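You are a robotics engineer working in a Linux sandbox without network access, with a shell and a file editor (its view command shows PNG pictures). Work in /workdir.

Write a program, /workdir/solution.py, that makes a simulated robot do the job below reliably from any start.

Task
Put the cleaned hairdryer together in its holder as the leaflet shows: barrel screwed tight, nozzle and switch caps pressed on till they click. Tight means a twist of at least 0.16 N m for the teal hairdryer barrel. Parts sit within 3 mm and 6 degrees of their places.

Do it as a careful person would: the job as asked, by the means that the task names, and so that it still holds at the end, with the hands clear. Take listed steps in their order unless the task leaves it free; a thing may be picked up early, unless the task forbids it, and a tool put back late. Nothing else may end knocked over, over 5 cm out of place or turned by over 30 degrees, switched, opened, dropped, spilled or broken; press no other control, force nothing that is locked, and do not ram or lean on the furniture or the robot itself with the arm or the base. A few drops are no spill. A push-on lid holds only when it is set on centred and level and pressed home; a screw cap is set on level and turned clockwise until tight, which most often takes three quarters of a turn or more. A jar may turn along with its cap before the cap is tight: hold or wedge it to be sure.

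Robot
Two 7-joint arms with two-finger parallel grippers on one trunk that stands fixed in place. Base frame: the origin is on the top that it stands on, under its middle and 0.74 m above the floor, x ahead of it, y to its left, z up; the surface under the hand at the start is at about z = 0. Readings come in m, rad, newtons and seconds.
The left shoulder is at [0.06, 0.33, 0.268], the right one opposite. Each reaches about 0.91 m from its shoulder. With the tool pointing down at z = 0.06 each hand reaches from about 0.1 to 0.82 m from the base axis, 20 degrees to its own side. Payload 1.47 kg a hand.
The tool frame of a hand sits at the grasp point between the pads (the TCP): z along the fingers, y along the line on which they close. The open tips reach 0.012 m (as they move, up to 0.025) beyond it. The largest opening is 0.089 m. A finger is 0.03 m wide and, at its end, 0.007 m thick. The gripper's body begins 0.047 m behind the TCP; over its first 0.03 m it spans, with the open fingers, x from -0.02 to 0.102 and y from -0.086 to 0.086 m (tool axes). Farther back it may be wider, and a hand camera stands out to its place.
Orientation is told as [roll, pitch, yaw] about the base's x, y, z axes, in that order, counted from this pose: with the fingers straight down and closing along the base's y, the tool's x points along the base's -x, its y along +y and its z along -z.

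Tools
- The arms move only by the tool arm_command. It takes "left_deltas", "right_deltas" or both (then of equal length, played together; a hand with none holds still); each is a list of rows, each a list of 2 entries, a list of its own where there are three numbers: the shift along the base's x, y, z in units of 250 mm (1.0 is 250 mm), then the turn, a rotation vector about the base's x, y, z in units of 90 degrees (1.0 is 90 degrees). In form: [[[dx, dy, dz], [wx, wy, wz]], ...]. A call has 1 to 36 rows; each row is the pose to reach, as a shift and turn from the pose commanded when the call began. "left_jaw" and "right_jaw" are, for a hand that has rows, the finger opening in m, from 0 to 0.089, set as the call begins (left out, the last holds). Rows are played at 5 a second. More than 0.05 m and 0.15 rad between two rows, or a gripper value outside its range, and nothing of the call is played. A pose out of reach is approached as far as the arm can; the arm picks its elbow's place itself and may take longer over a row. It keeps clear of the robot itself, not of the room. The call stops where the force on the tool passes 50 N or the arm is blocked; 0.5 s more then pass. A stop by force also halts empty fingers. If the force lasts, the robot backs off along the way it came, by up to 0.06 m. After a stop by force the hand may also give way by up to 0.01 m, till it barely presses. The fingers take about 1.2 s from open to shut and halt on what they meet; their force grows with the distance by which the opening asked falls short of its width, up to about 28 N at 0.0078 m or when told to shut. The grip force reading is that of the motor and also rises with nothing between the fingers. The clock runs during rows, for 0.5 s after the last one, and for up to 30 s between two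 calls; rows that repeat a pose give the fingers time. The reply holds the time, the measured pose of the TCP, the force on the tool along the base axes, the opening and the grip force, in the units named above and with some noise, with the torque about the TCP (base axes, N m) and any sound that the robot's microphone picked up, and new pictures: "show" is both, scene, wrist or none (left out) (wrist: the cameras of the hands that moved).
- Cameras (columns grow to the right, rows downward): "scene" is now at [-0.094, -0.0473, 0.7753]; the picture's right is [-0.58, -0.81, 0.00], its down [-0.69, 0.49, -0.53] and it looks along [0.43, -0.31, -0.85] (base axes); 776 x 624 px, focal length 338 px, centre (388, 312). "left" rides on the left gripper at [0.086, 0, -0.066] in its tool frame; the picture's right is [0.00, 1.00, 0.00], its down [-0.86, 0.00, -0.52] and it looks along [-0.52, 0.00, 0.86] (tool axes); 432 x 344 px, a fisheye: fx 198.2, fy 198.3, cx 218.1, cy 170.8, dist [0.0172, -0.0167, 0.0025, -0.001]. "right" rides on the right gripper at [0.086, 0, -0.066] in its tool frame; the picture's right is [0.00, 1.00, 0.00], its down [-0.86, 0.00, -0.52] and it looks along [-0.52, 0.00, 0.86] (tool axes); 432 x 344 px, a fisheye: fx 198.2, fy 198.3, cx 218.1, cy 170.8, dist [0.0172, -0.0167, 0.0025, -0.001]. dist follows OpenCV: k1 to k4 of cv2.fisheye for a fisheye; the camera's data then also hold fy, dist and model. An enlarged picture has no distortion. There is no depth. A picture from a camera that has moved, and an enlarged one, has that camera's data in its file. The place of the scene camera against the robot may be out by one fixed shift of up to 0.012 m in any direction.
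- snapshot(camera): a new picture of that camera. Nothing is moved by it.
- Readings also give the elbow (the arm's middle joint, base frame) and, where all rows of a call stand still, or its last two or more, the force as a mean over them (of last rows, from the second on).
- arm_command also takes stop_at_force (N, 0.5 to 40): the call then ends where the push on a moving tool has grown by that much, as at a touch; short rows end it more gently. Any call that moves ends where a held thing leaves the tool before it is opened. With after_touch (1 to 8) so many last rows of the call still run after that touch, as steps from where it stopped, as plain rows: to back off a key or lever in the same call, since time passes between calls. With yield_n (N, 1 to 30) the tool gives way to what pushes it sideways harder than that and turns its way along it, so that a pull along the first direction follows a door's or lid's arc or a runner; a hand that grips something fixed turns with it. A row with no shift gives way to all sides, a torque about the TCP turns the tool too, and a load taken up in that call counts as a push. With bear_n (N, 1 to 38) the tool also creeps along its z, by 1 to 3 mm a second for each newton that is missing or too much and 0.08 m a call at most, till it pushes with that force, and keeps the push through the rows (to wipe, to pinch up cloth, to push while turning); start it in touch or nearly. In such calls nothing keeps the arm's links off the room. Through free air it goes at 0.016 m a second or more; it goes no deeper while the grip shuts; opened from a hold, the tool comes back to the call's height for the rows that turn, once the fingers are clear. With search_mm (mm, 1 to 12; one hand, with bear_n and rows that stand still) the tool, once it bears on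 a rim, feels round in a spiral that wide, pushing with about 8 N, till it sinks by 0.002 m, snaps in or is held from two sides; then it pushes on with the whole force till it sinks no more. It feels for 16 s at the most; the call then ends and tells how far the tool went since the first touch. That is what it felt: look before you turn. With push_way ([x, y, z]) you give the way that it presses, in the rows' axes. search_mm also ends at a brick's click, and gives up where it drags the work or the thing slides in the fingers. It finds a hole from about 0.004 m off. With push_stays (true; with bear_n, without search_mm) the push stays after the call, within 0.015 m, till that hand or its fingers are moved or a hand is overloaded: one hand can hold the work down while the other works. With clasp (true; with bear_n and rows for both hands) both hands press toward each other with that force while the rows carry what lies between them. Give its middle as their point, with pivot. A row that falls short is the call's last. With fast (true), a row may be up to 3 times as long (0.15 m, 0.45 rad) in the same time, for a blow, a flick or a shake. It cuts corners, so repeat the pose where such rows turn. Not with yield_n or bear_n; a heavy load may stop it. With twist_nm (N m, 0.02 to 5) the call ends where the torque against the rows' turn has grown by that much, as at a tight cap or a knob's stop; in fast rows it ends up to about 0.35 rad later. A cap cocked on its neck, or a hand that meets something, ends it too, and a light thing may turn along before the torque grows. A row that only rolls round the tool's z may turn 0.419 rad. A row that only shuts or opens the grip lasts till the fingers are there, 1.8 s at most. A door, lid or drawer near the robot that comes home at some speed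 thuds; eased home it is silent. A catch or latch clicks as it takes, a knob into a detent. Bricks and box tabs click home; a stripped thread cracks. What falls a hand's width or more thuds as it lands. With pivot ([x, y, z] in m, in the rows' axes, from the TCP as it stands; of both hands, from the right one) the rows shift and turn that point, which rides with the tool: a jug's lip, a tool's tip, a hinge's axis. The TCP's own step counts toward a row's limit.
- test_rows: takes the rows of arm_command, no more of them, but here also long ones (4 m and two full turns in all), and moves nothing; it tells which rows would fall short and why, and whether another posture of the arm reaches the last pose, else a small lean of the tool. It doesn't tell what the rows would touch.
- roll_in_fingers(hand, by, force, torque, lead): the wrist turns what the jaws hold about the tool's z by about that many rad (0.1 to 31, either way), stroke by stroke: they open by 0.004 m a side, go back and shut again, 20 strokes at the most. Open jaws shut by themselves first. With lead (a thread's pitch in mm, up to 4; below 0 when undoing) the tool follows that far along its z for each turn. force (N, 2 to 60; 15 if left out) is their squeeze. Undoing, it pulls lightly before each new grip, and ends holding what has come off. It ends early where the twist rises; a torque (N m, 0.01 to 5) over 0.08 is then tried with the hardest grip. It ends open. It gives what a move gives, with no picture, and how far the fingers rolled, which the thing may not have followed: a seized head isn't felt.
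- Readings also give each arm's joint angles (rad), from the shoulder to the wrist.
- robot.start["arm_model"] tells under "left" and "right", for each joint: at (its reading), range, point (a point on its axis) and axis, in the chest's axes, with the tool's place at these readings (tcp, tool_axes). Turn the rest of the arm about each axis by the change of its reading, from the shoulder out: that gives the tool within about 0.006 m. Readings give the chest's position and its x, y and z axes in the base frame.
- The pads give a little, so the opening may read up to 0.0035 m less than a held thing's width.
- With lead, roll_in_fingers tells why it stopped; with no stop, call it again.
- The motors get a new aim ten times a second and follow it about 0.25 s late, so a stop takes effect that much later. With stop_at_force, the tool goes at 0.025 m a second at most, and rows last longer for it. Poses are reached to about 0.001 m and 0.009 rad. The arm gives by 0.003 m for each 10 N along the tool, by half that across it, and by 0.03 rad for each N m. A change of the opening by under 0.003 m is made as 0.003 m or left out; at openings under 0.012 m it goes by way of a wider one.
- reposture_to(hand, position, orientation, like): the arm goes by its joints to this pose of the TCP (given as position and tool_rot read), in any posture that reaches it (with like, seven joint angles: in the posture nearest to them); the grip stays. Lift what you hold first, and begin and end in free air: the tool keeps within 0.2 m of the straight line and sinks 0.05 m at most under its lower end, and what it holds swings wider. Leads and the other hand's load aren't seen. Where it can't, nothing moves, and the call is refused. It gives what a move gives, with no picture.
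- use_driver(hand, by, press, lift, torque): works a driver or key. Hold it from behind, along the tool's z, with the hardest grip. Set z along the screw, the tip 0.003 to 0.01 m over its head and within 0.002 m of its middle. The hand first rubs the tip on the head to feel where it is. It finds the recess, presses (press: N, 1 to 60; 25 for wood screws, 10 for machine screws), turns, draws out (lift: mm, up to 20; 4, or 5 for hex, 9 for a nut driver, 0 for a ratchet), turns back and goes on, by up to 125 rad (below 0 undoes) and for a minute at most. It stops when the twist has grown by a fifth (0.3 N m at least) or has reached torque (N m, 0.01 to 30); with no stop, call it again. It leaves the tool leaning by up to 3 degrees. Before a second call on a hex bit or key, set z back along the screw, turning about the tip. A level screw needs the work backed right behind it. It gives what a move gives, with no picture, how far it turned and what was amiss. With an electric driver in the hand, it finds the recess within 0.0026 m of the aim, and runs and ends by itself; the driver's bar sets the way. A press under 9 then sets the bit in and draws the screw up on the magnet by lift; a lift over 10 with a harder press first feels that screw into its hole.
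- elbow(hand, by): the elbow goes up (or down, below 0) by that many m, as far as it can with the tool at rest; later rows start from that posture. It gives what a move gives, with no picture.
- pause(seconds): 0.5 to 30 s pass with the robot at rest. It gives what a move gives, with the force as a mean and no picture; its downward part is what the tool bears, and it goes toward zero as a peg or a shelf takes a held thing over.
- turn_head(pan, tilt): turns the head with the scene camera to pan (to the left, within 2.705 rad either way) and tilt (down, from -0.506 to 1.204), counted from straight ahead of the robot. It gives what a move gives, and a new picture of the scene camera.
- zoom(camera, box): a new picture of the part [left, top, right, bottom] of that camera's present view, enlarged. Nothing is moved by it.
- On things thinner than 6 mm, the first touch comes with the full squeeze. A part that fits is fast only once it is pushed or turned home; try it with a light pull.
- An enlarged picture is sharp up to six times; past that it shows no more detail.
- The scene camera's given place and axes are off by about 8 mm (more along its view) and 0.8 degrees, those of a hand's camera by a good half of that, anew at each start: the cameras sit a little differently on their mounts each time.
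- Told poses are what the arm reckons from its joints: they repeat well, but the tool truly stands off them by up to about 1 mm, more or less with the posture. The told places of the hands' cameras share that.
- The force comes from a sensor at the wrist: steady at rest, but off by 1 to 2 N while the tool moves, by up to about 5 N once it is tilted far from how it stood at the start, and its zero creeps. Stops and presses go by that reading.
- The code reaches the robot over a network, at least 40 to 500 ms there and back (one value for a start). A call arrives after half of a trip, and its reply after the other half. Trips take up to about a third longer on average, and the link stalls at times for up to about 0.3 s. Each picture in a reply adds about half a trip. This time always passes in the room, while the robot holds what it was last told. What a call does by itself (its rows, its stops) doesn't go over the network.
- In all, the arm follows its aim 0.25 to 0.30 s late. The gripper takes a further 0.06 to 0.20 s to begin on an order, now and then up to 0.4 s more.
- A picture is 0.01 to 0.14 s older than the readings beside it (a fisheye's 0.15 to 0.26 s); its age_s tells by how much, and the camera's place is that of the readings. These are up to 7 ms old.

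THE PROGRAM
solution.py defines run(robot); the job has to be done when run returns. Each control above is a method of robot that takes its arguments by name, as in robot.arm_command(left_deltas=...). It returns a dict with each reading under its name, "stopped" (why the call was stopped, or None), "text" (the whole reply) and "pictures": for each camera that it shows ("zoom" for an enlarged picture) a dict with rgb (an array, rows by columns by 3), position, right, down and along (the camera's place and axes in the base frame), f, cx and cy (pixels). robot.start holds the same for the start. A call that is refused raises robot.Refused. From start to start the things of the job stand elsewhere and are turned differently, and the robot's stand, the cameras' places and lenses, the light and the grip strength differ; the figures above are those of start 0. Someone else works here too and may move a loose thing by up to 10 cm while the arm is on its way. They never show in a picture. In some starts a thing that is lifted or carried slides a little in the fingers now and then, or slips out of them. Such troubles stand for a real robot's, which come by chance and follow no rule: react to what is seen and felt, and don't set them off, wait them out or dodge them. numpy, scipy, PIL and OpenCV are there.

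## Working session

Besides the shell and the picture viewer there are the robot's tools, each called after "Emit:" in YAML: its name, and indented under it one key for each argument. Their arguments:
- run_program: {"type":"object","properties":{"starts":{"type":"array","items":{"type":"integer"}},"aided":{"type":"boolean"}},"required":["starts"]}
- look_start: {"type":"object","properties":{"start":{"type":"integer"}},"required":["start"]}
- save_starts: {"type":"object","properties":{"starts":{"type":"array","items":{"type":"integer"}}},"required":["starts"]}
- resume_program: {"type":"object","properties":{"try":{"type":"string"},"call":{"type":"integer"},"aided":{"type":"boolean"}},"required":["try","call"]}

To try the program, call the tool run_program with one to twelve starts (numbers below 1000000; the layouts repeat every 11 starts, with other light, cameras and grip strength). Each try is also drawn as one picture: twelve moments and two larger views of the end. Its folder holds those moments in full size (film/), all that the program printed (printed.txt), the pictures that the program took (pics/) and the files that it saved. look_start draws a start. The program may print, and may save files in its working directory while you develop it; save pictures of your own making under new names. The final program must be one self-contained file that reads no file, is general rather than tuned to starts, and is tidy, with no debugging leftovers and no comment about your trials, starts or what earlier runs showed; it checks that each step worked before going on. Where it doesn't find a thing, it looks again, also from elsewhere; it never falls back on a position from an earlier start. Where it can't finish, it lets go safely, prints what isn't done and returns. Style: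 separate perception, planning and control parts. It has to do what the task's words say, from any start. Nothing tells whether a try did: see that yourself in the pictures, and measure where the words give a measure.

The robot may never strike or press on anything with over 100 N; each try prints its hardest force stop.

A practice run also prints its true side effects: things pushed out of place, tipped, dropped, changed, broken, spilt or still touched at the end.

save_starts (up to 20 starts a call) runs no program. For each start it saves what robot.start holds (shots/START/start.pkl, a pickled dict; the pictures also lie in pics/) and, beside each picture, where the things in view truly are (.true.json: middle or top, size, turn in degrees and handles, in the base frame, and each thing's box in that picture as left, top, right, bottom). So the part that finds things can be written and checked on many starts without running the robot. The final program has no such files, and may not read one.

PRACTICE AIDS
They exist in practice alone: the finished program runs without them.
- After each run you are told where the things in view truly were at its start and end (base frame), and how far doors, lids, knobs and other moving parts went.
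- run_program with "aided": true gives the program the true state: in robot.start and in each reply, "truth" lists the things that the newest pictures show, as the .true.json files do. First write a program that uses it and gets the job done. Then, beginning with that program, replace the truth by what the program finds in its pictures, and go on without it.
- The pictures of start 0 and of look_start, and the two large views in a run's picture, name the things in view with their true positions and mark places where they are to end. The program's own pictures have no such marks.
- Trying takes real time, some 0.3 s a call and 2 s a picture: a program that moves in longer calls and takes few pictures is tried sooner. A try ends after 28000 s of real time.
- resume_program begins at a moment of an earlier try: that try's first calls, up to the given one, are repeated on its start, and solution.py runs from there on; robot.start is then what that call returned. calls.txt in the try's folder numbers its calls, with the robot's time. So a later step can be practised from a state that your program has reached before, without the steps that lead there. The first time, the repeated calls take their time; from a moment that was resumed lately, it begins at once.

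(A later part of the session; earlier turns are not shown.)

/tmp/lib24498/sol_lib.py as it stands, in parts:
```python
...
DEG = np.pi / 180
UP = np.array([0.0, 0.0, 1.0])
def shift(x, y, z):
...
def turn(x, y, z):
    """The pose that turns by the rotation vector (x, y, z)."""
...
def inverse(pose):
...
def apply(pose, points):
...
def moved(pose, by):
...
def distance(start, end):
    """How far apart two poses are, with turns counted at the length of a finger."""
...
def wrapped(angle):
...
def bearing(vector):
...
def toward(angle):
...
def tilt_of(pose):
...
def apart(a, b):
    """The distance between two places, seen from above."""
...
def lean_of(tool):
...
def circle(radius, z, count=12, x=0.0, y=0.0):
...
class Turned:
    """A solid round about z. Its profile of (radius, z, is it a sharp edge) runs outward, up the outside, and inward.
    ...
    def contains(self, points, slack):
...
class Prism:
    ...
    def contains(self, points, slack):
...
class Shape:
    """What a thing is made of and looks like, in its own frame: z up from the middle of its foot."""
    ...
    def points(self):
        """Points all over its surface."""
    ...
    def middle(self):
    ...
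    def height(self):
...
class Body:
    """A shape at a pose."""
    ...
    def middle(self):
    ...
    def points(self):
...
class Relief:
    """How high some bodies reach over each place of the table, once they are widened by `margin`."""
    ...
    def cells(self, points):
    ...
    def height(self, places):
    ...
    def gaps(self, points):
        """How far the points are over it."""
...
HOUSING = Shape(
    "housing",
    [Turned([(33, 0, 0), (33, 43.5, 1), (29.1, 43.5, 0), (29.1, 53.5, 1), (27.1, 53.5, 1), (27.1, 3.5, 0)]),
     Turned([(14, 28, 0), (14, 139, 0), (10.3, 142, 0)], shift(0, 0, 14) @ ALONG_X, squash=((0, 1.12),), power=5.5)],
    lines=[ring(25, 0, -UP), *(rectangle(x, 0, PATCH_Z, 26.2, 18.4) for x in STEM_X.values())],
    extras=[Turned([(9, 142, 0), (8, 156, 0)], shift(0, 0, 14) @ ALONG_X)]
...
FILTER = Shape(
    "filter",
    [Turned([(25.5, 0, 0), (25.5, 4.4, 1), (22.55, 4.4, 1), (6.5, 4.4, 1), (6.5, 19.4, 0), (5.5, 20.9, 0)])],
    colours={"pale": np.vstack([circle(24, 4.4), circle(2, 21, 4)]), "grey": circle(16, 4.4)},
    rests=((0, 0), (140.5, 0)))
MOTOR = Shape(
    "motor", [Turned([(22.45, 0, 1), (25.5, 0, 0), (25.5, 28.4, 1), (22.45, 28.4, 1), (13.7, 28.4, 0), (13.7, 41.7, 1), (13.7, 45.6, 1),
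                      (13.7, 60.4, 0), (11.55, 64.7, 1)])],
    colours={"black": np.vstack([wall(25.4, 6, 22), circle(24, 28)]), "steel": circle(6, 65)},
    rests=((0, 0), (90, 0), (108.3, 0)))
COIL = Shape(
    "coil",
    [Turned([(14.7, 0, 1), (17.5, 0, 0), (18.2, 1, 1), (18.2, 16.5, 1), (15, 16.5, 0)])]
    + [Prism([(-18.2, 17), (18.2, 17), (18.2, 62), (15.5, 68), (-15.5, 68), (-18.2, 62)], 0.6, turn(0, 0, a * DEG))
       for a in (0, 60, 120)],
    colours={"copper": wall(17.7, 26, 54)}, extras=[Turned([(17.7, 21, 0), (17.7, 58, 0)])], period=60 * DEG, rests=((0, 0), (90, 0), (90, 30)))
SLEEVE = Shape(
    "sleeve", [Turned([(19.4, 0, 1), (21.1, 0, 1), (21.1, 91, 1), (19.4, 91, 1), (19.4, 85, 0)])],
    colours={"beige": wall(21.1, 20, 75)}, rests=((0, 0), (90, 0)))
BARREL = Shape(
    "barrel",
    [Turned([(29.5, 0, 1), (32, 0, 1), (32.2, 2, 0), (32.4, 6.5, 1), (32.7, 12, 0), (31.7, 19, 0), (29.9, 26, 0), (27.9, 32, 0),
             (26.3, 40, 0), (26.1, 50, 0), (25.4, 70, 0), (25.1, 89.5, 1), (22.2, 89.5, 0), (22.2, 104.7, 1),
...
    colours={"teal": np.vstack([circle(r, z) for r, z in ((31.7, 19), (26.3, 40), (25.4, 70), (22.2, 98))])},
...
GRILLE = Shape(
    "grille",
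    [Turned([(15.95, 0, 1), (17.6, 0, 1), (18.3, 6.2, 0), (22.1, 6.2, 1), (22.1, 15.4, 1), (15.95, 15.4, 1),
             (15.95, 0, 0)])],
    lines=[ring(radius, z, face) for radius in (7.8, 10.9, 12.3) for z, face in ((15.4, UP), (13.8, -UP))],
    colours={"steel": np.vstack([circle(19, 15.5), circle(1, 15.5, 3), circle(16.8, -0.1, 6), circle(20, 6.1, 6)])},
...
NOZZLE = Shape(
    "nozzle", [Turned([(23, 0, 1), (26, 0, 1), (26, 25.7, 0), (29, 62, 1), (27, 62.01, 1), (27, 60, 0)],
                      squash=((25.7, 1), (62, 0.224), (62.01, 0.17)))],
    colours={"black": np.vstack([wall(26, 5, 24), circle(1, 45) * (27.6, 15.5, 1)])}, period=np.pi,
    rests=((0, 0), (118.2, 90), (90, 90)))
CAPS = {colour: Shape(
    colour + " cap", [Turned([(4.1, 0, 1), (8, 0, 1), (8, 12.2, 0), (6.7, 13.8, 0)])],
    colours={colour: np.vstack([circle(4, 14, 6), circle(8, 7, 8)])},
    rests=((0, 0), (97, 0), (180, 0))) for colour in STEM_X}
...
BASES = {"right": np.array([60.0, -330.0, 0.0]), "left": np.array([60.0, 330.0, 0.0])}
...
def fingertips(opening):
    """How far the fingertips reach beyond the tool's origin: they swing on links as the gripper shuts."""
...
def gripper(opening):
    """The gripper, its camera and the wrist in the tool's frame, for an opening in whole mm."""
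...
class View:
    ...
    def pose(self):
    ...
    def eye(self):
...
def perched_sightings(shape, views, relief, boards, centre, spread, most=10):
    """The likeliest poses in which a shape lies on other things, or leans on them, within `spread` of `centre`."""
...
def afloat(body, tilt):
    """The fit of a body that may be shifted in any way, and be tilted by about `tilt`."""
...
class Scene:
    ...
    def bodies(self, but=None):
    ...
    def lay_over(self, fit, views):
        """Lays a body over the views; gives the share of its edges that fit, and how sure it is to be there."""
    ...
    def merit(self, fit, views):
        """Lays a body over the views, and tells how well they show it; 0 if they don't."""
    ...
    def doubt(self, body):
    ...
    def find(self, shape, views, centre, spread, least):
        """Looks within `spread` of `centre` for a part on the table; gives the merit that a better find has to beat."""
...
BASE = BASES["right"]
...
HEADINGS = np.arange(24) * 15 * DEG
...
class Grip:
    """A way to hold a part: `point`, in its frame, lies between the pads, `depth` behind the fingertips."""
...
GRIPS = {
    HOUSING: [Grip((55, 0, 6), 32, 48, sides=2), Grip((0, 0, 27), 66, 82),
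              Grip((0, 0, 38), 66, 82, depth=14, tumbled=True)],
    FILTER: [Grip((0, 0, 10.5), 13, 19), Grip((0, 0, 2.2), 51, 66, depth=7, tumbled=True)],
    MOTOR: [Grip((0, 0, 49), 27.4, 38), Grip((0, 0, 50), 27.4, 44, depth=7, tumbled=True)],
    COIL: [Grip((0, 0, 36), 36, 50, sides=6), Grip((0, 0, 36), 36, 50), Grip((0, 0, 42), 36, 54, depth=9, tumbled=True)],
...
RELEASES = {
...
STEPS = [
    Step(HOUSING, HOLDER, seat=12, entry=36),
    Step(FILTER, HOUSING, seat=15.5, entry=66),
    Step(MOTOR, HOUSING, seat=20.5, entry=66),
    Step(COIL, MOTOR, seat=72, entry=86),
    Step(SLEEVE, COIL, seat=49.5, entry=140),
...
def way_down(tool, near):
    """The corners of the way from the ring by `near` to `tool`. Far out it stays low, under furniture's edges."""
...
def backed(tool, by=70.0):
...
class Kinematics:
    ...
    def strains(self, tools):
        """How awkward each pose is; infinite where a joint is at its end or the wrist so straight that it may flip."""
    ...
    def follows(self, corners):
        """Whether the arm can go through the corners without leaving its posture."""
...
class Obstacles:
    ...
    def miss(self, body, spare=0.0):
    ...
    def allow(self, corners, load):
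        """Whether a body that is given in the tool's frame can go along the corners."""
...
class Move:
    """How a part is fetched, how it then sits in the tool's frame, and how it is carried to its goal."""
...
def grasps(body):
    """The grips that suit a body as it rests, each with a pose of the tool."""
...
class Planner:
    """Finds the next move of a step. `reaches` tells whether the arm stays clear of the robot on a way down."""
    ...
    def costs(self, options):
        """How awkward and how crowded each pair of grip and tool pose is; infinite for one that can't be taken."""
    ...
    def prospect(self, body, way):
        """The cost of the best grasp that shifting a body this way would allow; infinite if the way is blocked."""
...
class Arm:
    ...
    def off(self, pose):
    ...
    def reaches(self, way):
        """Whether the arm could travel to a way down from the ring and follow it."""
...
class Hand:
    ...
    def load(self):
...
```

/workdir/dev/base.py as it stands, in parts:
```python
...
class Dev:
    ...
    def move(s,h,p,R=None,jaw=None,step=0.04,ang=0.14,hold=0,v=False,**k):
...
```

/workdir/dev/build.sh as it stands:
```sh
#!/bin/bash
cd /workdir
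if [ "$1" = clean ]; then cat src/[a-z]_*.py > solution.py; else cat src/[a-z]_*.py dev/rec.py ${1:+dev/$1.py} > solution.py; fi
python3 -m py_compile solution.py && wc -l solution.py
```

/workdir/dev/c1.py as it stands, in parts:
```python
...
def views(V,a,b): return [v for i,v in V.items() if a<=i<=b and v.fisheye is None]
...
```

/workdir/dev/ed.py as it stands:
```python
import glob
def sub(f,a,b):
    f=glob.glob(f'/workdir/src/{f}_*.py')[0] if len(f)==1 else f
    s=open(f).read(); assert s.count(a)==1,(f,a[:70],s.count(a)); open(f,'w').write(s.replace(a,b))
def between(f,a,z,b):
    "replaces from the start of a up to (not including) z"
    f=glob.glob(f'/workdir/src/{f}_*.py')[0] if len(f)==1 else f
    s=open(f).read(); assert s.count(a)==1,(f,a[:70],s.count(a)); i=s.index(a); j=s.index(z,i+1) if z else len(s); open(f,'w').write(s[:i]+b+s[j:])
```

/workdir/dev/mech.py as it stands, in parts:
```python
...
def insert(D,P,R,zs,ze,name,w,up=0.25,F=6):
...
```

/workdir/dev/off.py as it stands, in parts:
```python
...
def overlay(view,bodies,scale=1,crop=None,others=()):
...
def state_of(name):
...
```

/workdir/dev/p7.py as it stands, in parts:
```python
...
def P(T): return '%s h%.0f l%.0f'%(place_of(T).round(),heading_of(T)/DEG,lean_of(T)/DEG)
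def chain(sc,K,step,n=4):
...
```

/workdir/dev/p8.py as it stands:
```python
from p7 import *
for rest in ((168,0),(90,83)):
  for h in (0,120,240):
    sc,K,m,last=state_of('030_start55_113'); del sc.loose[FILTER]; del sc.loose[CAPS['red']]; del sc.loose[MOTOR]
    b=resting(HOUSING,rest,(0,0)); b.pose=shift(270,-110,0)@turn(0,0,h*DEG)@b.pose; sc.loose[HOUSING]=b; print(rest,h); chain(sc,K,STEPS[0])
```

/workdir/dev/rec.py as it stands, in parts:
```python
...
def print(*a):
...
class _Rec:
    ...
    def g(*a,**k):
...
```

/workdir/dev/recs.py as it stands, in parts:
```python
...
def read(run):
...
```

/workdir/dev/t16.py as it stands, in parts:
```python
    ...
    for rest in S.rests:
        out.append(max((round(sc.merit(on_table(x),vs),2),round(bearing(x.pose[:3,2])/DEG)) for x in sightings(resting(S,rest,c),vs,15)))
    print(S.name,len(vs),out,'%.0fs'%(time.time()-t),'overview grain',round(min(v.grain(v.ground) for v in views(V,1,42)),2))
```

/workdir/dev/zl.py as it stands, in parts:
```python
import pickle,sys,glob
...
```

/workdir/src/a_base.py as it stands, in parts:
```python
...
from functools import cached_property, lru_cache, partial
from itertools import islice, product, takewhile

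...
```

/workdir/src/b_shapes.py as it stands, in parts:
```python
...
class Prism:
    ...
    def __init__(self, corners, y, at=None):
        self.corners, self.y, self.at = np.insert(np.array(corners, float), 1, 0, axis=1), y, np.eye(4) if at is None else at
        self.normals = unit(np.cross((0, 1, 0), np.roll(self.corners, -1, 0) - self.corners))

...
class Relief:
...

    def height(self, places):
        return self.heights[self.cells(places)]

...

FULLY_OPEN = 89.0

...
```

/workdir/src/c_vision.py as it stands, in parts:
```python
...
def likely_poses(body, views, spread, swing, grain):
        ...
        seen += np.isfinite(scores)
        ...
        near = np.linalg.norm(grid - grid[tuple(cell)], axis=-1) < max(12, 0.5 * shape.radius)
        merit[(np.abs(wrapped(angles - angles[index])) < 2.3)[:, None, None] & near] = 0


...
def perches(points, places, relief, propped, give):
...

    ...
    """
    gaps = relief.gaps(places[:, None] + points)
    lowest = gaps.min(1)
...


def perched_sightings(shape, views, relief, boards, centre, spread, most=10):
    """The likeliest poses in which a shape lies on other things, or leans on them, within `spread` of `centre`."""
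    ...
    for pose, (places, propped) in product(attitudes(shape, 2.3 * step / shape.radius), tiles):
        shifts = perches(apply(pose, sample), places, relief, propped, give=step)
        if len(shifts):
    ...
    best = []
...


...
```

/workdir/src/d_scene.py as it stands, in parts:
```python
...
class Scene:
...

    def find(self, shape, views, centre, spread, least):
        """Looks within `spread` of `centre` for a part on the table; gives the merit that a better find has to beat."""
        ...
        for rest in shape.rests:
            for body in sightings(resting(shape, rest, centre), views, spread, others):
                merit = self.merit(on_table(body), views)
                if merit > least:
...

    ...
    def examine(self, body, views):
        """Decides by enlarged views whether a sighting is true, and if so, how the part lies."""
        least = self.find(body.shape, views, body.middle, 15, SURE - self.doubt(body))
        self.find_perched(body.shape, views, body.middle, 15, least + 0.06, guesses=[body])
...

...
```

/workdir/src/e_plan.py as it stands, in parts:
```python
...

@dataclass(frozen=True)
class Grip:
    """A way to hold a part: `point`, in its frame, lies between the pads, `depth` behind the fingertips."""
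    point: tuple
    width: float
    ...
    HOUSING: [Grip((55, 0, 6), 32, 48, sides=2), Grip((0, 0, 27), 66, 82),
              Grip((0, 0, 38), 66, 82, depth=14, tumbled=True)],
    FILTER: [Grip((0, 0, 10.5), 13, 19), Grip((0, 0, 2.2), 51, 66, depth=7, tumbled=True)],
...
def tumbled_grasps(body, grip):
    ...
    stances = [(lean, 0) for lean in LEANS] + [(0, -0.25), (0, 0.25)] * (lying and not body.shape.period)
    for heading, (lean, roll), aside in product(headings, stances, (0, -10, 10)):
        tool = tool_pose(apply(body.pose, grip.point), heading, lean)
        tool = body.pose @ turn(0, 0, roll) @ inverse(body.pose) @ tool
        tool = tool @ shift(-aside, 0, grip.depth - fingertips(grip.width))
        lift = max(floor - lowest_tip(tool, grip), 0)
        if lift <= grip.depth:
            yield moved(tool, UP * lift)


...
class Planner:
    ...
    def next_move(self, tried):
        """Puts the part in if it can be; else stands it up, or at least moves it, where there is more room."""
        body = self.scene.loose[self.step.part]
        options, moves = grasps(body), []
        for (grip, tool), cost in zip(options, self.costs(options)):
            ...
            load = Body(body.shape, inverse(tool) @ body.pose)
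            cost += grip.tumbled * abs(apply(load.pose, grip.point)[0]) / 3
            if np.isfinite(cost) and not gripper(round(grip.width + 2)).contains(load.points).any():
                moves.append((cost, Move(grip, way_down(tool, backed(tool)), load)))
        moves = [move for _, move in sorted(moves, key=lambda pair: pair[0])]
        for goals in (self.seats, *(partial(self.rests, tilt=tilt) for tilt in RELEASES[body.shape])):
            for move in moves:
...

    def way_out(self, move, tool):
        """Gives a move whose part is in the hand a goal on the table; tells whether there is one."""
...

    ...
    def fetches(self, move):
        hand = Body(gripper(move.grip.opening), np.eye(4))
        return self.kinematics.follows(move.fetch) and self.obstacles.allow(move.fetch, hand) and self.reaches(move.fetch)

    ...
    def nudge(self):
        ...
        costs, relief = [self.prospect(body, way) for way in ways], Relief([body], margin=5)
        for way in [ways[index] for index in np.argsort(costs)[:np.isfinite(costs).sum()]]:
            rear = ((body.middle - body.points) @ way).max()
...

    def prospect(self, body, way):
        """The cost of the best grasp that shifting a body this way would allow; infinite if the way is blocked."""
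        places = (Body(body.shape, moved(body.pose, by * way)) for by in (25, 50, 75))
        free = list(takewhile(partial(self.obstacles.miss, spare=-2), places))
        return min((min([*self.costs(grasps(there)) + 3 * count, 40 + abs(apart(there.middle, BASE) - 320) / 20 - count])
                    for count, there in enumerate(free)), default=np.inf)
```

```bash
cd /workdir/dev; python3 - <<'E'
from ed import *
sub('c',"        merit[(np.abs(wrapped(angles - angles[index])) < 2.3)[:, None, None] & near] = 0","        alike = np.abs(wrapped(angles - angles[index])) < (2.3 if spread > 25 else 0.7)\n        merit[alike[:, None, None] & near] = 0")
sub('d',"def find(self, shape, views, centre, spread, least):","def find(self, shape, views, centre, spread, least, tries=3):")
sub('d',"views, spread, others):\n                merit","views, spread, others, tries):\n                merit")
sub('d',"SURE - self.doubt(body))","SURE - self.doubt(body), tries=6)")
E
sed -i 's/c),vs,15))/c),vs,15,most=6))/' t16.py; python3 t16.py 2>&1 | tail -12 | cut -c1-200 | sed 's/np.float64//g'
(python3 state.py 031_start61 700 | tail -1 | cut -c1-50 &  python3 state.py 031_start62 94 | tail -1 | cut -c1-50; wait);  python3 sm.py 031_start61 680 800 | head
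```

```text
blue cap 6 [(0, 0), ((1.02), 139), (0, 0)] 2s overview grain 1.01
red cap 6 [((0.81), 0), ((1.04), 129), (0, 0)] 2s overview grain 1.01
blue cap 6 [((0.87), 0), ((1.02), 119), (0, 0)] 2s overview grain 0.98
blue cap 6 [((1.16), 0), (0, 99), (0, 0)] 2s overview grain 0.98
grille 6 [((0.78), 0), (0, 92), ((0.96), 0)] 5s overview grain 1.01
grille 6 [((1.1), 0), (0, 164), (0, 0)] 5s overview grain 1.01
['holder'] ['filter', 'motor', 'coil', 'sleeve', '
['holder', 'housing', 'filter', 'motor', 'coil', '
681 PLAN barrel ('[ 429. -580. 34.] h186 l0 tw-140', '->', '[ 192. -671. 34.] h0 l-0 tw69', False) [-0.5 -0.7 0.2 2.5 0.1 1.3 -0.8] 
686 laid barrel 1 [416 -582 29] tilt 96 share 0.77 c 0.72 
690 laid barrel 1 [416 -582 29] tilt 96 share 0.72 c 0.49 
695 INJECT barrel 17 38 [ 294. -563. 92.] 
695 ## Setback: injected. 
799 LOCATED 799 barrel drop 294,-563,92 > None TRUTH 309,-576,47,72 
799 ## Stopped: the barrel is nowhere to be seen. 
```

```bash
cd /workdir/dev; python3 state.py 031_start61 695 | tail -1 | cut -c1-10; cat > t17.py <<'E'
from c1 import *
sc,K,m,last=state_of('031_start61_695'); L,V,T=load('031_start61',m); vs=views(V,696,708); print(last[BARREL],len(vs))
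R=Relief(sc.bodies(but=BARREL)); t=time.time()
for b in perched_sightings(BARREL,vs,R,sc.boards,last[BARREL],150)[:4]:
    p=b.middle.round(); tl=tilt_of(b.pose)/DEG; r=[sc.lay_over(afloat(b,0.15),vs) for _ in range(3)][-1]; print(p,round(tl),'->',b.middle.round(),round(tilt_of(b.pose)/DEG),np.round(r,2))
best=None
for h in range(0,360,20):
    b=Body(BARREL,shift(309,-576,47)@turn(0,0,h*DEG)@turn(0,72*DEG,0)@shift(*-BARREL.middle)); r=sc.lay_over(afloat(b,0.15),vs)
    if not best or r[0]>best[0][0]: best=r,b
r,b=best; print(np.round(sc.lay_over(afloat(b,0.15),vs),2),b.middle,tilt_of(b.pose)/DEG,bearing(b.pose[:3,2])/DEG); P=b.points; g=R.gaps(P); print(g.min(),P[g<g.min()+3].round()[::6], P[:,2].min())
cv2.imwrite('/workdir/pics/v.png',np.hstack([overlay(v,[b],2,crop=400,others=sc.bodies(BARREL)) for v in vs[:3]])[...,::-1])
E
python3 t17.py 2>&1 | tail -16 | cut -c1-200
```

```text
['holder',
[ 279.73 -583.93   89.13] 6
[ 295. -552.   41.] 82 -> [ 296. -548.   36.] 93 [0.39 0.11]
[ 295. -552.   40.] 94 -> [ 295. -550.   43.] 94 [0.38 0.11]
[ 290. -552.   36.] 94 -> [ 293. -552.   33.] 92 [0.46 0.21]
[ 301. -579.   46.] 118 -> [ 305. -580.   47.] 116 [0.43 0.27]
[0.85 0.68] [ 308.48 -576.49   46.5 ] 72.70541952681133 49.31331236755022
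-1.0205204695314762 [[ 339. -547.   34.]
 [ 328. -547.   31.]
 [ 331. -540.   34.]
 [ 287. -609.    1.]
 [ 281. -601.    2.]] 0.42441986948661636
```

```bash
cd /workdir/dev; python3 - <<'E'
from ed import *
between('c',"    gaps = relief.gaps(places[:, None] + points)","def perched_sightings",'''    heights = relief.height(places[:, None] + points)
    lowest = (points[:, 2] - heights).min(1)
    touches = points[:, 2] - heights < lowest[:, None] + give
    steady = (touches @ (points @ circle(1, 0, 8).T > -give / 2)).all(1) & (touches & (heights > 0)).any(1)
    return (places - np.outer(lowest, UP))[propped | steady]


''')
sub('c',"propped, give=step)","propped, give=2 * step)")
E
time python3 t17.py 2>&1 | head -5 | cut -c1-200; python3 t8.py 2>&1 | grep -v '^  ' | cut -c1-200
```

```text
[ 279.73 -583.93   89.13] 6
[ 306. -574.   47.] 71 -> [ 309. -577.   47.] 73 [0.85 0.67]
[ 295. -552.   41.] 82 -> [ 295. -551.   42.] 91 [0.51 0.28]
[ 279. -568.   30.] 94 -> [ 279. -568.   26.] 92 [0.43 0.24]
[ 295. -552.   40.] 94 -> [ 295. -550.   43.] 94 [0.38 0.11]
grille (array([ 338.8, -339.7,  167.6]), 42, 175) 9s
housing (array([ 218. , -136.1,   26.8]), 0, 0) 5s
housing (array([ 220. , -134.6,   30.7]), 12, 132) 20s
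grille (array([ 322.6, -510.7,    7.7]), 180, 0) 4s
grille (array([ 323.3, -511.4,    7.7]), 0, 0) 18s
real	0m25.734s
user	0m25.836s
sys	0m0.214s
```

```bash
cd /workdir/dev; python3 state.py 031_start62 95 | tail -1 | cut -c1-10; python3 zl.py 031_start62 80 95; python3 sh.py 031_start62 housing 240 84 86 92 94; cat > p9.py <<'E'
from p7 import *
sc,K,m,last=state_of('031_start62_94'); b=sc.loose.get(HOUSING); print(b, last)
E
python3 p9.py 2>&1 | tail -3 | cut -c1-400
```

```text
['holder']
81 84 86 88 90 92 94
       [  -0.99,    0.1 ,   -0.01, -216.13],
       [  -0.1 ,   -0.99,   -0.01,   40.27],
       [   0.  ,    0.  ,    0.  ,    1.  ]])) {<sol_lib.Shape object at 0x7facf1be82d0>: array([ 334.38, -352.66,   78.16])}
```

View /workdir/pics/v.png

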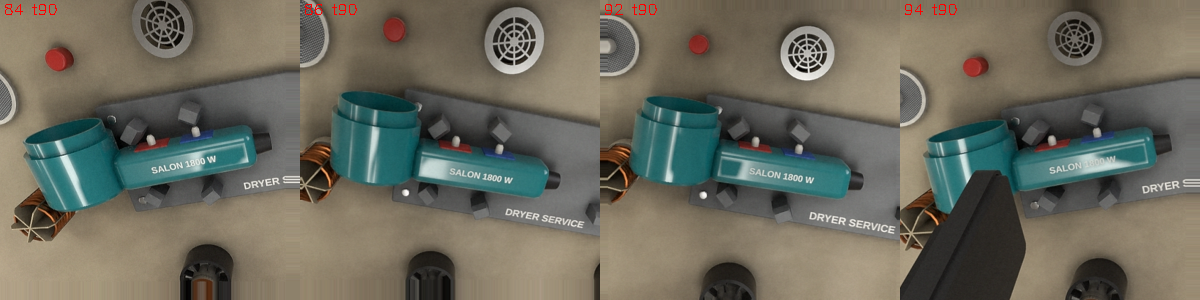

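```bash
cd /workdir/dev; cat > p9.py <<'E'
from p7 import *
sc,K,m,last=state_of('031_start62_94'); b=sc.loose[HOUSING]; pl=Planner(sc,STEPS[0],K,lambda w:True)
print(b.place,bearing(b.pose[:3,2])/DEG,[(k.name,v.middle.round()) for k,v in sc.loose.items() if apart(v.middle,b.middle)<160])
for g,t in grasps(b):
    st=K.strains([t])[0]; h=Body(gripper(g.opening),t); load=Body(HOUSING,inverse(t)@b.pose)
    if np.isfinite(st) and abs(apply(load.pose,g.point)[0])<1: print(P(t),'%.1f'%st,[int(h.contains(p,mg).sum()) for p,mg in pl.obstacles.groups],gripper(round(g.width+2)).contains(load.points).sum())
print([round(pl.prospect(b,toward(bearing(b.pose[:3,2])+a)),1) for a in HEADINGS[::6]])
E
python3 p9.py 2>&1 | tail -16 | cut -c1-300
```

```text
[ 324.34 -216.13   40.27] -0.49065691363837316 [('filter', array([ 410., -144.,   10.])), ('motor', array([ 207., -281.,   32.])), ('coil', array([ 320., -178.,   34.])), ('grille', array([ 433., -308.,    8.])), ('red cap', array([ 424., -218.,    7.])), ('housing', array([ 351., -278.,   34.]))]
[ 362. -216.   45.] h-0 l-0 0.2 [8, 0, 0] 12
[ 364. -216.   45.] h-0 l15 0.0 [9, 0, 0] 10
[ 365. -216.   45.] h-0 l25 0.0 [9, 0, 0] 10
[inf, inf, inf, inf]
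```

```bash
cd /workdir/dev; python3 - <<'E'
from ed import *
sub('e',"Grip((0, 0, 38), 66, 82, depth=14, tumbled=True)","Grip((0, 0, 46), 66, 82, depth=12, tumbled=True)")
sub('e',"""    for heading, (lean, roll), aside in product(headings, stances, (0, -10, 10)):""","""    offsets = (0, grip.depth), (-10, grip.depth), (10, grip.depth), (0, 3)
    for heading, (lean, roll), (aside, depth) in product(headings, stances, offsets):""")
sub('e',"shift(-aside, 0, grip.depth - fingertips(grip.width))","shift(-aside, 0, depth - fingertips(grip.width))")
sub('e',"if lift <= grip.depth:","if lift <= depth:")
sub('e',"            cost += grip.tumbled * abs(apply(load.pose, grip.point)[0]) / 3\n","""            off = apply(load.pose, grip.point) - UP * (fingertips(grip.width) - grip.depth)
            cost += grip.tumbled * (abs(off[0]) / 3 + max(off[2], 0) / 2)
""")
sub('e',"for way in [ways[index] for index in np.argsort(costs)[:np.isfinite(costs).sum()]]:","for way in [ways[index] for index in np.argsort(costs)]:")
E
cat > p9.py <<'E'
from p7 import *
sc,K,m,last=state_of('031_start62_94'); chain(sc,K,STEPS[0])
sc,K,m,last=state_of('031_start61_695'); sc.loose[BARREL]=Body(BARREL,shift(308.5,-576.5,46.5)@turn(0,0,49.3*DEG)@turn(0,72.7*DEG,0)@shift(*-BARREL.middle)); chain(sc,K,STEPS[5])
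E
python3 p9.py 2>&1 | tail -16 | cut -c1-300; python3 p8.py 2>&1 | tail -30 | cut -c1-200 | grep -c none; head -20 p1.py
```

```text
   [ 375. -217.   56.] h-0 l15 -> [276.  -6.  61.] h-30 l-60 False tilt 15 handle z -0.03 1s
   [255. -57.  30.] h66 l-0 -> [ 335. -347.   42.] h90 l-0 True tilt 0 handle z 0.00 1s
   [ 317. -566.   56.] h49 l15 -> [ 200. -673.   68.] h30 l-58 False tilt 0 handle z 0.00 1s
   [ 205. -671.   85.] h-60 l0 -> [ 336. -391.  141.] h120 l0 True tilt 0 handle z 0.00 1s
2
# offline planner check on the true layouts
from off import *
import json,glob
CUPS={0:(335,-290),1:(335,-90),2:(335,-190),3:(335,-340),4:(335,-290),5:(335,-290),9:(285,-440),6:(335,-390),8:(335,-240),10:(335,-190),7:(335,-290)}
HEAD={}
def rest_pose(p,rest,h,c): return shift(c[0],c[1],0)@turn(0,0,h)@resting(p,rest,(0,0)).pose
def layout(i):
    T={}
    for f in glob.glob(f'/workdir/shots/{i}/pics/*.true.json'):
        d=json.load(open(f)); d=d if isinstance(d,list) else d.get('things',d)
        for t in d: T[t['name']]=t
    return T
def scene_of(i):
    T=layout(i); sc=Scene(); sc.bare=lambda p,r: True
    for p in PARTS:
        b=true_body(p,T)
        if b is None: print('missing',p.name); continue
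        if b.tilt>30:
            b.pose=rest_pose(p,(95.6,0),HEAD.get(i,[t for n,t in T.items() if 'barrel' in n][0]['yaw'])*DEG,b.centre)
        sc.loose[p]=b
```

```bash
cd /workdir; cp -r src src_032; awk 'length>120{print FILENAME":"FNR": "$0}' src/*.py | sed 's|src/||' | cut -c1-175; cat > dev/lint.py <<'E'
import ast,re,sys,collections
s=open('/workdir/solution.py').read() if len(sys.argv)>1 else ''.join(open(f).read() for f in sorted(__import__('glob').glob('/workdir/src/[a-z]_*.py')))
t=ast.parse(s); words=collections.Counter(re.findall(r'[A-Za-z_]\w*',s))
names=[]
for n in ast.walk(t):
    if isinstance(n,(ast.FunctionDef,ast.ClassDef)): names.append(n.name)
    if isinstance(n,ast.alias): names.append(n.asname or n.name)
    if isinstance(n,ast.Name) and isinstance(n.ctx,ast.Store): names.append(n.id)
print('used once:',sorted({n for n in names if words[n]==1 and not n.startswith('__')}))
for f in ast.walk(t):
    if isinstance(f,ast.FunctionDef):
        loads={n.id for n in ast.walk(f) if isinstance(n,ast.Name) and isinstance(n.ctx,ast.Load)}
        un=[n.id for n in ast.walk(f) if isinstance(n,ast.Name) and isinstance(n.ctx,ast.Store) and n.id not in loads and n.id!='_']+[a.arg for a in f.args.args if a.arg not in loads and a.arg!='self']
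        if un: print('unused in',f.name,un)
E
python3 dev/lint.py
```

```text
b_shapes.py:85:         self.corners, self.y, self.at = np.insert(np.array(corners, float), 1, 0, axis=1), y, np.eye(4) if at is None else at
b_shapes.py:188:         return tuple(np.clip(points[..., i] / self.CELL + self.CELLS / 2, 0, self.CELLS - 1).astype(int) for i in (0, 1))
b_shapes.py:242:     "motor", [Turned([(22.45, 0, 1), (25.5, 0, 0), (25.5, 28.4, 1), (22.45, 28.4, 1), (13.7, 28.4, 0), (13.7, 41.7, 1), (13.7, 45.6, 1),
b_shapes.py:252:     colours={"copper": wall(17.7, 26, 54)}, extras=[Turned([(17.7, 21, 0), (17.7, 58, 0)])], period=60 * DEG, rests=((0, 0), (90, 0), (90, 30)))
b_shapes.py:260:     [Turned([(29.5, 0, 1), (32, 0, 1), (32.2, 2, 0), (32.4, 6.5, 1), (32.7, 12, 0), (31.7, 19, 0), (29.9, 26, 0), (27.9, 32, 0),
b_shapes.py:288: STAND = Body(Shape("robot's mast and bases", [Turned([(radius, 0, 0), (radius, 330, 0)], shift(*place)) for place, radius in (
e_plan.py:34:     COIL: [Grip((0, 0, 36), 36, 50, sides=6), Grip((0, 0, 36), 36, 50), Grip((0, 0, 42), 36, 54, depth=9, tumbled=True)],
e_plan.py:43:     HOUSING: (0, 15, 90), FILTER: (0, 25, 50, 140.5), MOTOR: (0, 20, 108.3), COIL: (0, 90), SLEEVE: (0, 90), BARREL: (0, 95.6),
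e_plan.py:44:     GRILLE: (0, 25, 50, 70, 90, 180), NOZZLE: (0, 12, 25, 118.2), **{cap: (0, 15, 30, 97, 115, 180) for cap in CAPS.values()}}
e_plan.py:284:             cost += 6 * abs(lean_of(tool) - self.step.leans[0] * DEG) + 2 * GRIPS[body.shape].index(grip) + 20 * abs(tool[2, 1])
e_plan.py:320:         return self.kinematics.follows(move.fetch) and self.obstacles.allow(move.fetch, hand) and self.reaches(move.fetch)
e_plan.py:414:         return min((min([*self.costs(grasps(there)) + 3 * count, 40 + abs(apart(there.middle, BASE) - 320) / 20 - count])
used once: []
```

```bash
cd /workdir/dev; python3 - <<'E'
from ed import *
between('b',"        self.corners, self.y, self.at =","        self.normals =","""        self.corners, self.y = np.insert(np.array(corners, float), 1, 0, axis=1), y
        self.at = np.eye(4) if at is None else at
""")
between('b',"        return tuple(np.clip(points[..., i]","    def height(self, places)","""        cells = np.clip(points[..., :2] / self.CELL + self.CELLS / 2, 0, self.CELLS - 1).astype(int)
        return cells[..., 0], cells[..., 1]

""")
between('b','    "motor", [Turned',"    colours=",'''    "motor",
    [Turned([(22.45, 0, 1), (25.5, 0, 0), (25.5, 28.4, 1), (22.45, 28.4, 1), (13.7, 28.4, 0), (13.7, 41.7, 1),
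             (13.7, 45.6, 1), (13.7, 60.4, 0), (11.55, 64.7, 1)])],
''')
sub('b',", extras=[Turned([(17.7, 21, 0), (17.7, 58, 0)])], period=60 * DEG, rests",", extras=[Turned([(17.7, 21, 0), (17.7, 58, 0)])],\n    period=60 * DEG, rests")
between('b',"    [Turned([(29.5, 0, 1)","    colours=","""    [Turned([(29.5, 0, 1), (32, 0, 1), (32.2, 2, 0), (32.4, 6.5, 1), (32.7, 12, 0), (31.7, 19, 0), (29.9, 26, 0),
             (27.9, 32, 0), (26.3, 40, 0), (26.1, 50, 0), (25.4, 70, 0), (25.1, 89.5, 1), (22.2, 89.5, 0),
             (22.2, 104.7, 1), (19.5, 104.7, 1), (19.5, 86, 0)])],
""")
between('b',"STAND = Body(","FULLY_OPEN =",'''STAND = Body(
    Shape("robot's mast and bases", [Turned([(55, 0, 0), (55, 330, 0)]),
                                     *(Turned([(65, 0, 0), (65, 330, 0)], shift(*base)) for base in BASES.values())]),
    np.eye(4))

''')
sub('e',"Grip((0, 0, 36), 36, 50), Grip((0, 0, 42)","Grip((0, 0, 36), 36, 50),\n           Grip((0, 0, 42)")
between('e',"    HOUSING: (0, 15, 90)","\n\n@dataclass(frozen=True)\nclass Step","""    HOUSING: (0, 15, 90), FILTER: (0, 25, 50, 140.5), MOTOR: (0, 20, 108.3), COIL: (0, 90), SLEEVE: (0, 90),
    BARREL: (0, 95.6), GRILLE: (0, 25, 50, 70, 90, 180), NOZZLE: (0, 12, 25, 118.2),
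    **{cap: (0, 15, 30, 97, 115, 180) for cap in CAPS.values()}}
""")
between('e',"        body = self.scene.loose[self.step.part]\n        options, moves","        for goals in (self.seats",'''        moves = self.ranked_moves(tried)
''')
sub('e',"for tilt in RELEASES[body.shape])):","for tilt in RELEASES[self.step.part])):")
sub('e',"    def way_out(",'''    def ranked_moves(self, tried):
        """The ways to fetch the part, best first: with room, as the step likes it, level, deep, and not yet tried."""
        body = self.scene.loose[self.step.part]
        options, moves = grasps(body), []
        for (grip, tool), cost in zip(options, self.costs(options)):
            load = Body(body.shape, inverse(tool) @ body.pose)
            if np.isfinite(cost) and not gripper(round(grip.width + 2)).contains(load.points).any():
                aside, _, ahead = apply(load.pose, grip.point) - UP * (fingertips(grip.width) - grip.depth)
                cost += 6 * abs(lean_of(tool) - self.step.leans[0] * DEG) + 2 * GRIPS[body.shape].index(grip)
                cost += 20 * abs(tool[2, 1]) + grip.tumbled * (abs(aside) / 3 + max(ahead, 0) / 2)
                cost += 3 * sum(distance(tool, other) < 20 for other in tried)
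                moves.append((cost, Move(grip, way_down(tool, backed(tool)), load)))
        return [move for _, move in sorted(moves, key=lambda pair: pair[0])]

    def way_out(''')
sub('e',"""        hand = Body(gripper(move.grip.opening), np.eye(4))
        return self.kinematics.follows(move.fetch) and self.obstacles.allow(move.fetch, hand) and self.reaches(move.fetch)""",
"""        hand, way = Body(gripper(move.grip.opening), np.eye(4)), move.fetch
        return self.kinematics.follows(way) and self.obstacles.allow(way, hand) and self.reaches(way)""")
between('e','        """The cost of the best grasp that shifting',None,'''        """The cost of the best grasp that shifting a body this way would allow; infinite if the way is blocked."""
        best = np.inf
        for count, by in enumerate((25, 50, 75)):
            there = Body(body.shape, moved(body.pose, by * way))
            if not self.obstacles.miss(there, spare=-2):
                break
            without_grasp = 40 + abs(apart(there.middle, BASE) - 320) / 20 - count
            best = min(best, without_grasp, *self.costs(grasps(there)) + 3 * count)
        return best


''')
sub('a',"islice, product, takewhile","islice, product")
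E
cd ..; awk 'length>120{print FILENAME":"FNR}' src/*.py; python3 dev/lint.py; cd dev; python3 p9.py 2>&1 | tail -4 | cut -c1-200; cd ..; dev/build.sh; python3 - <<'E'
import re
s=''.join(open(f).read() for f in sorted(__import__('glob').glob('/workdir/src/[a-z]_*.py')))
for m in re.finditer(r'[^\n]\n(\n?)(# ====|class |def |@)',s):
    ln=s[:m.start()].count('\n')+1; prev=s.split('\n')[ln-1]
    if not prev.startswith(('#','@')): print('blank lines before top-level at',ln,prev[:50])
E
```

```text
used once: []
   [ 375. -217.   56.] h-0 l15 -> [276.  -6.  61.] h-30 l-60 False tilt 15 handle z -0.03 0s
   [255. -57.  30.] h66 l-0 -> [ 335. -347.   42.] h90 l-0 True tilt 0 handle z 0.00 0s
   [ 317. -566.   56.] h49 l15 -> [ 200. -673.   68.] h30 l-58 False tilt 0 handle z 0.00 1s
   [ 205. -671.   85.] h-60 l0 -> [ 336. -391.  141.] h120 l0 True tilt 0 handle z 0.00 0s
2182 solution.py
blank lines before top-level at 16 from scipy.spatial.transform import Rotation
```

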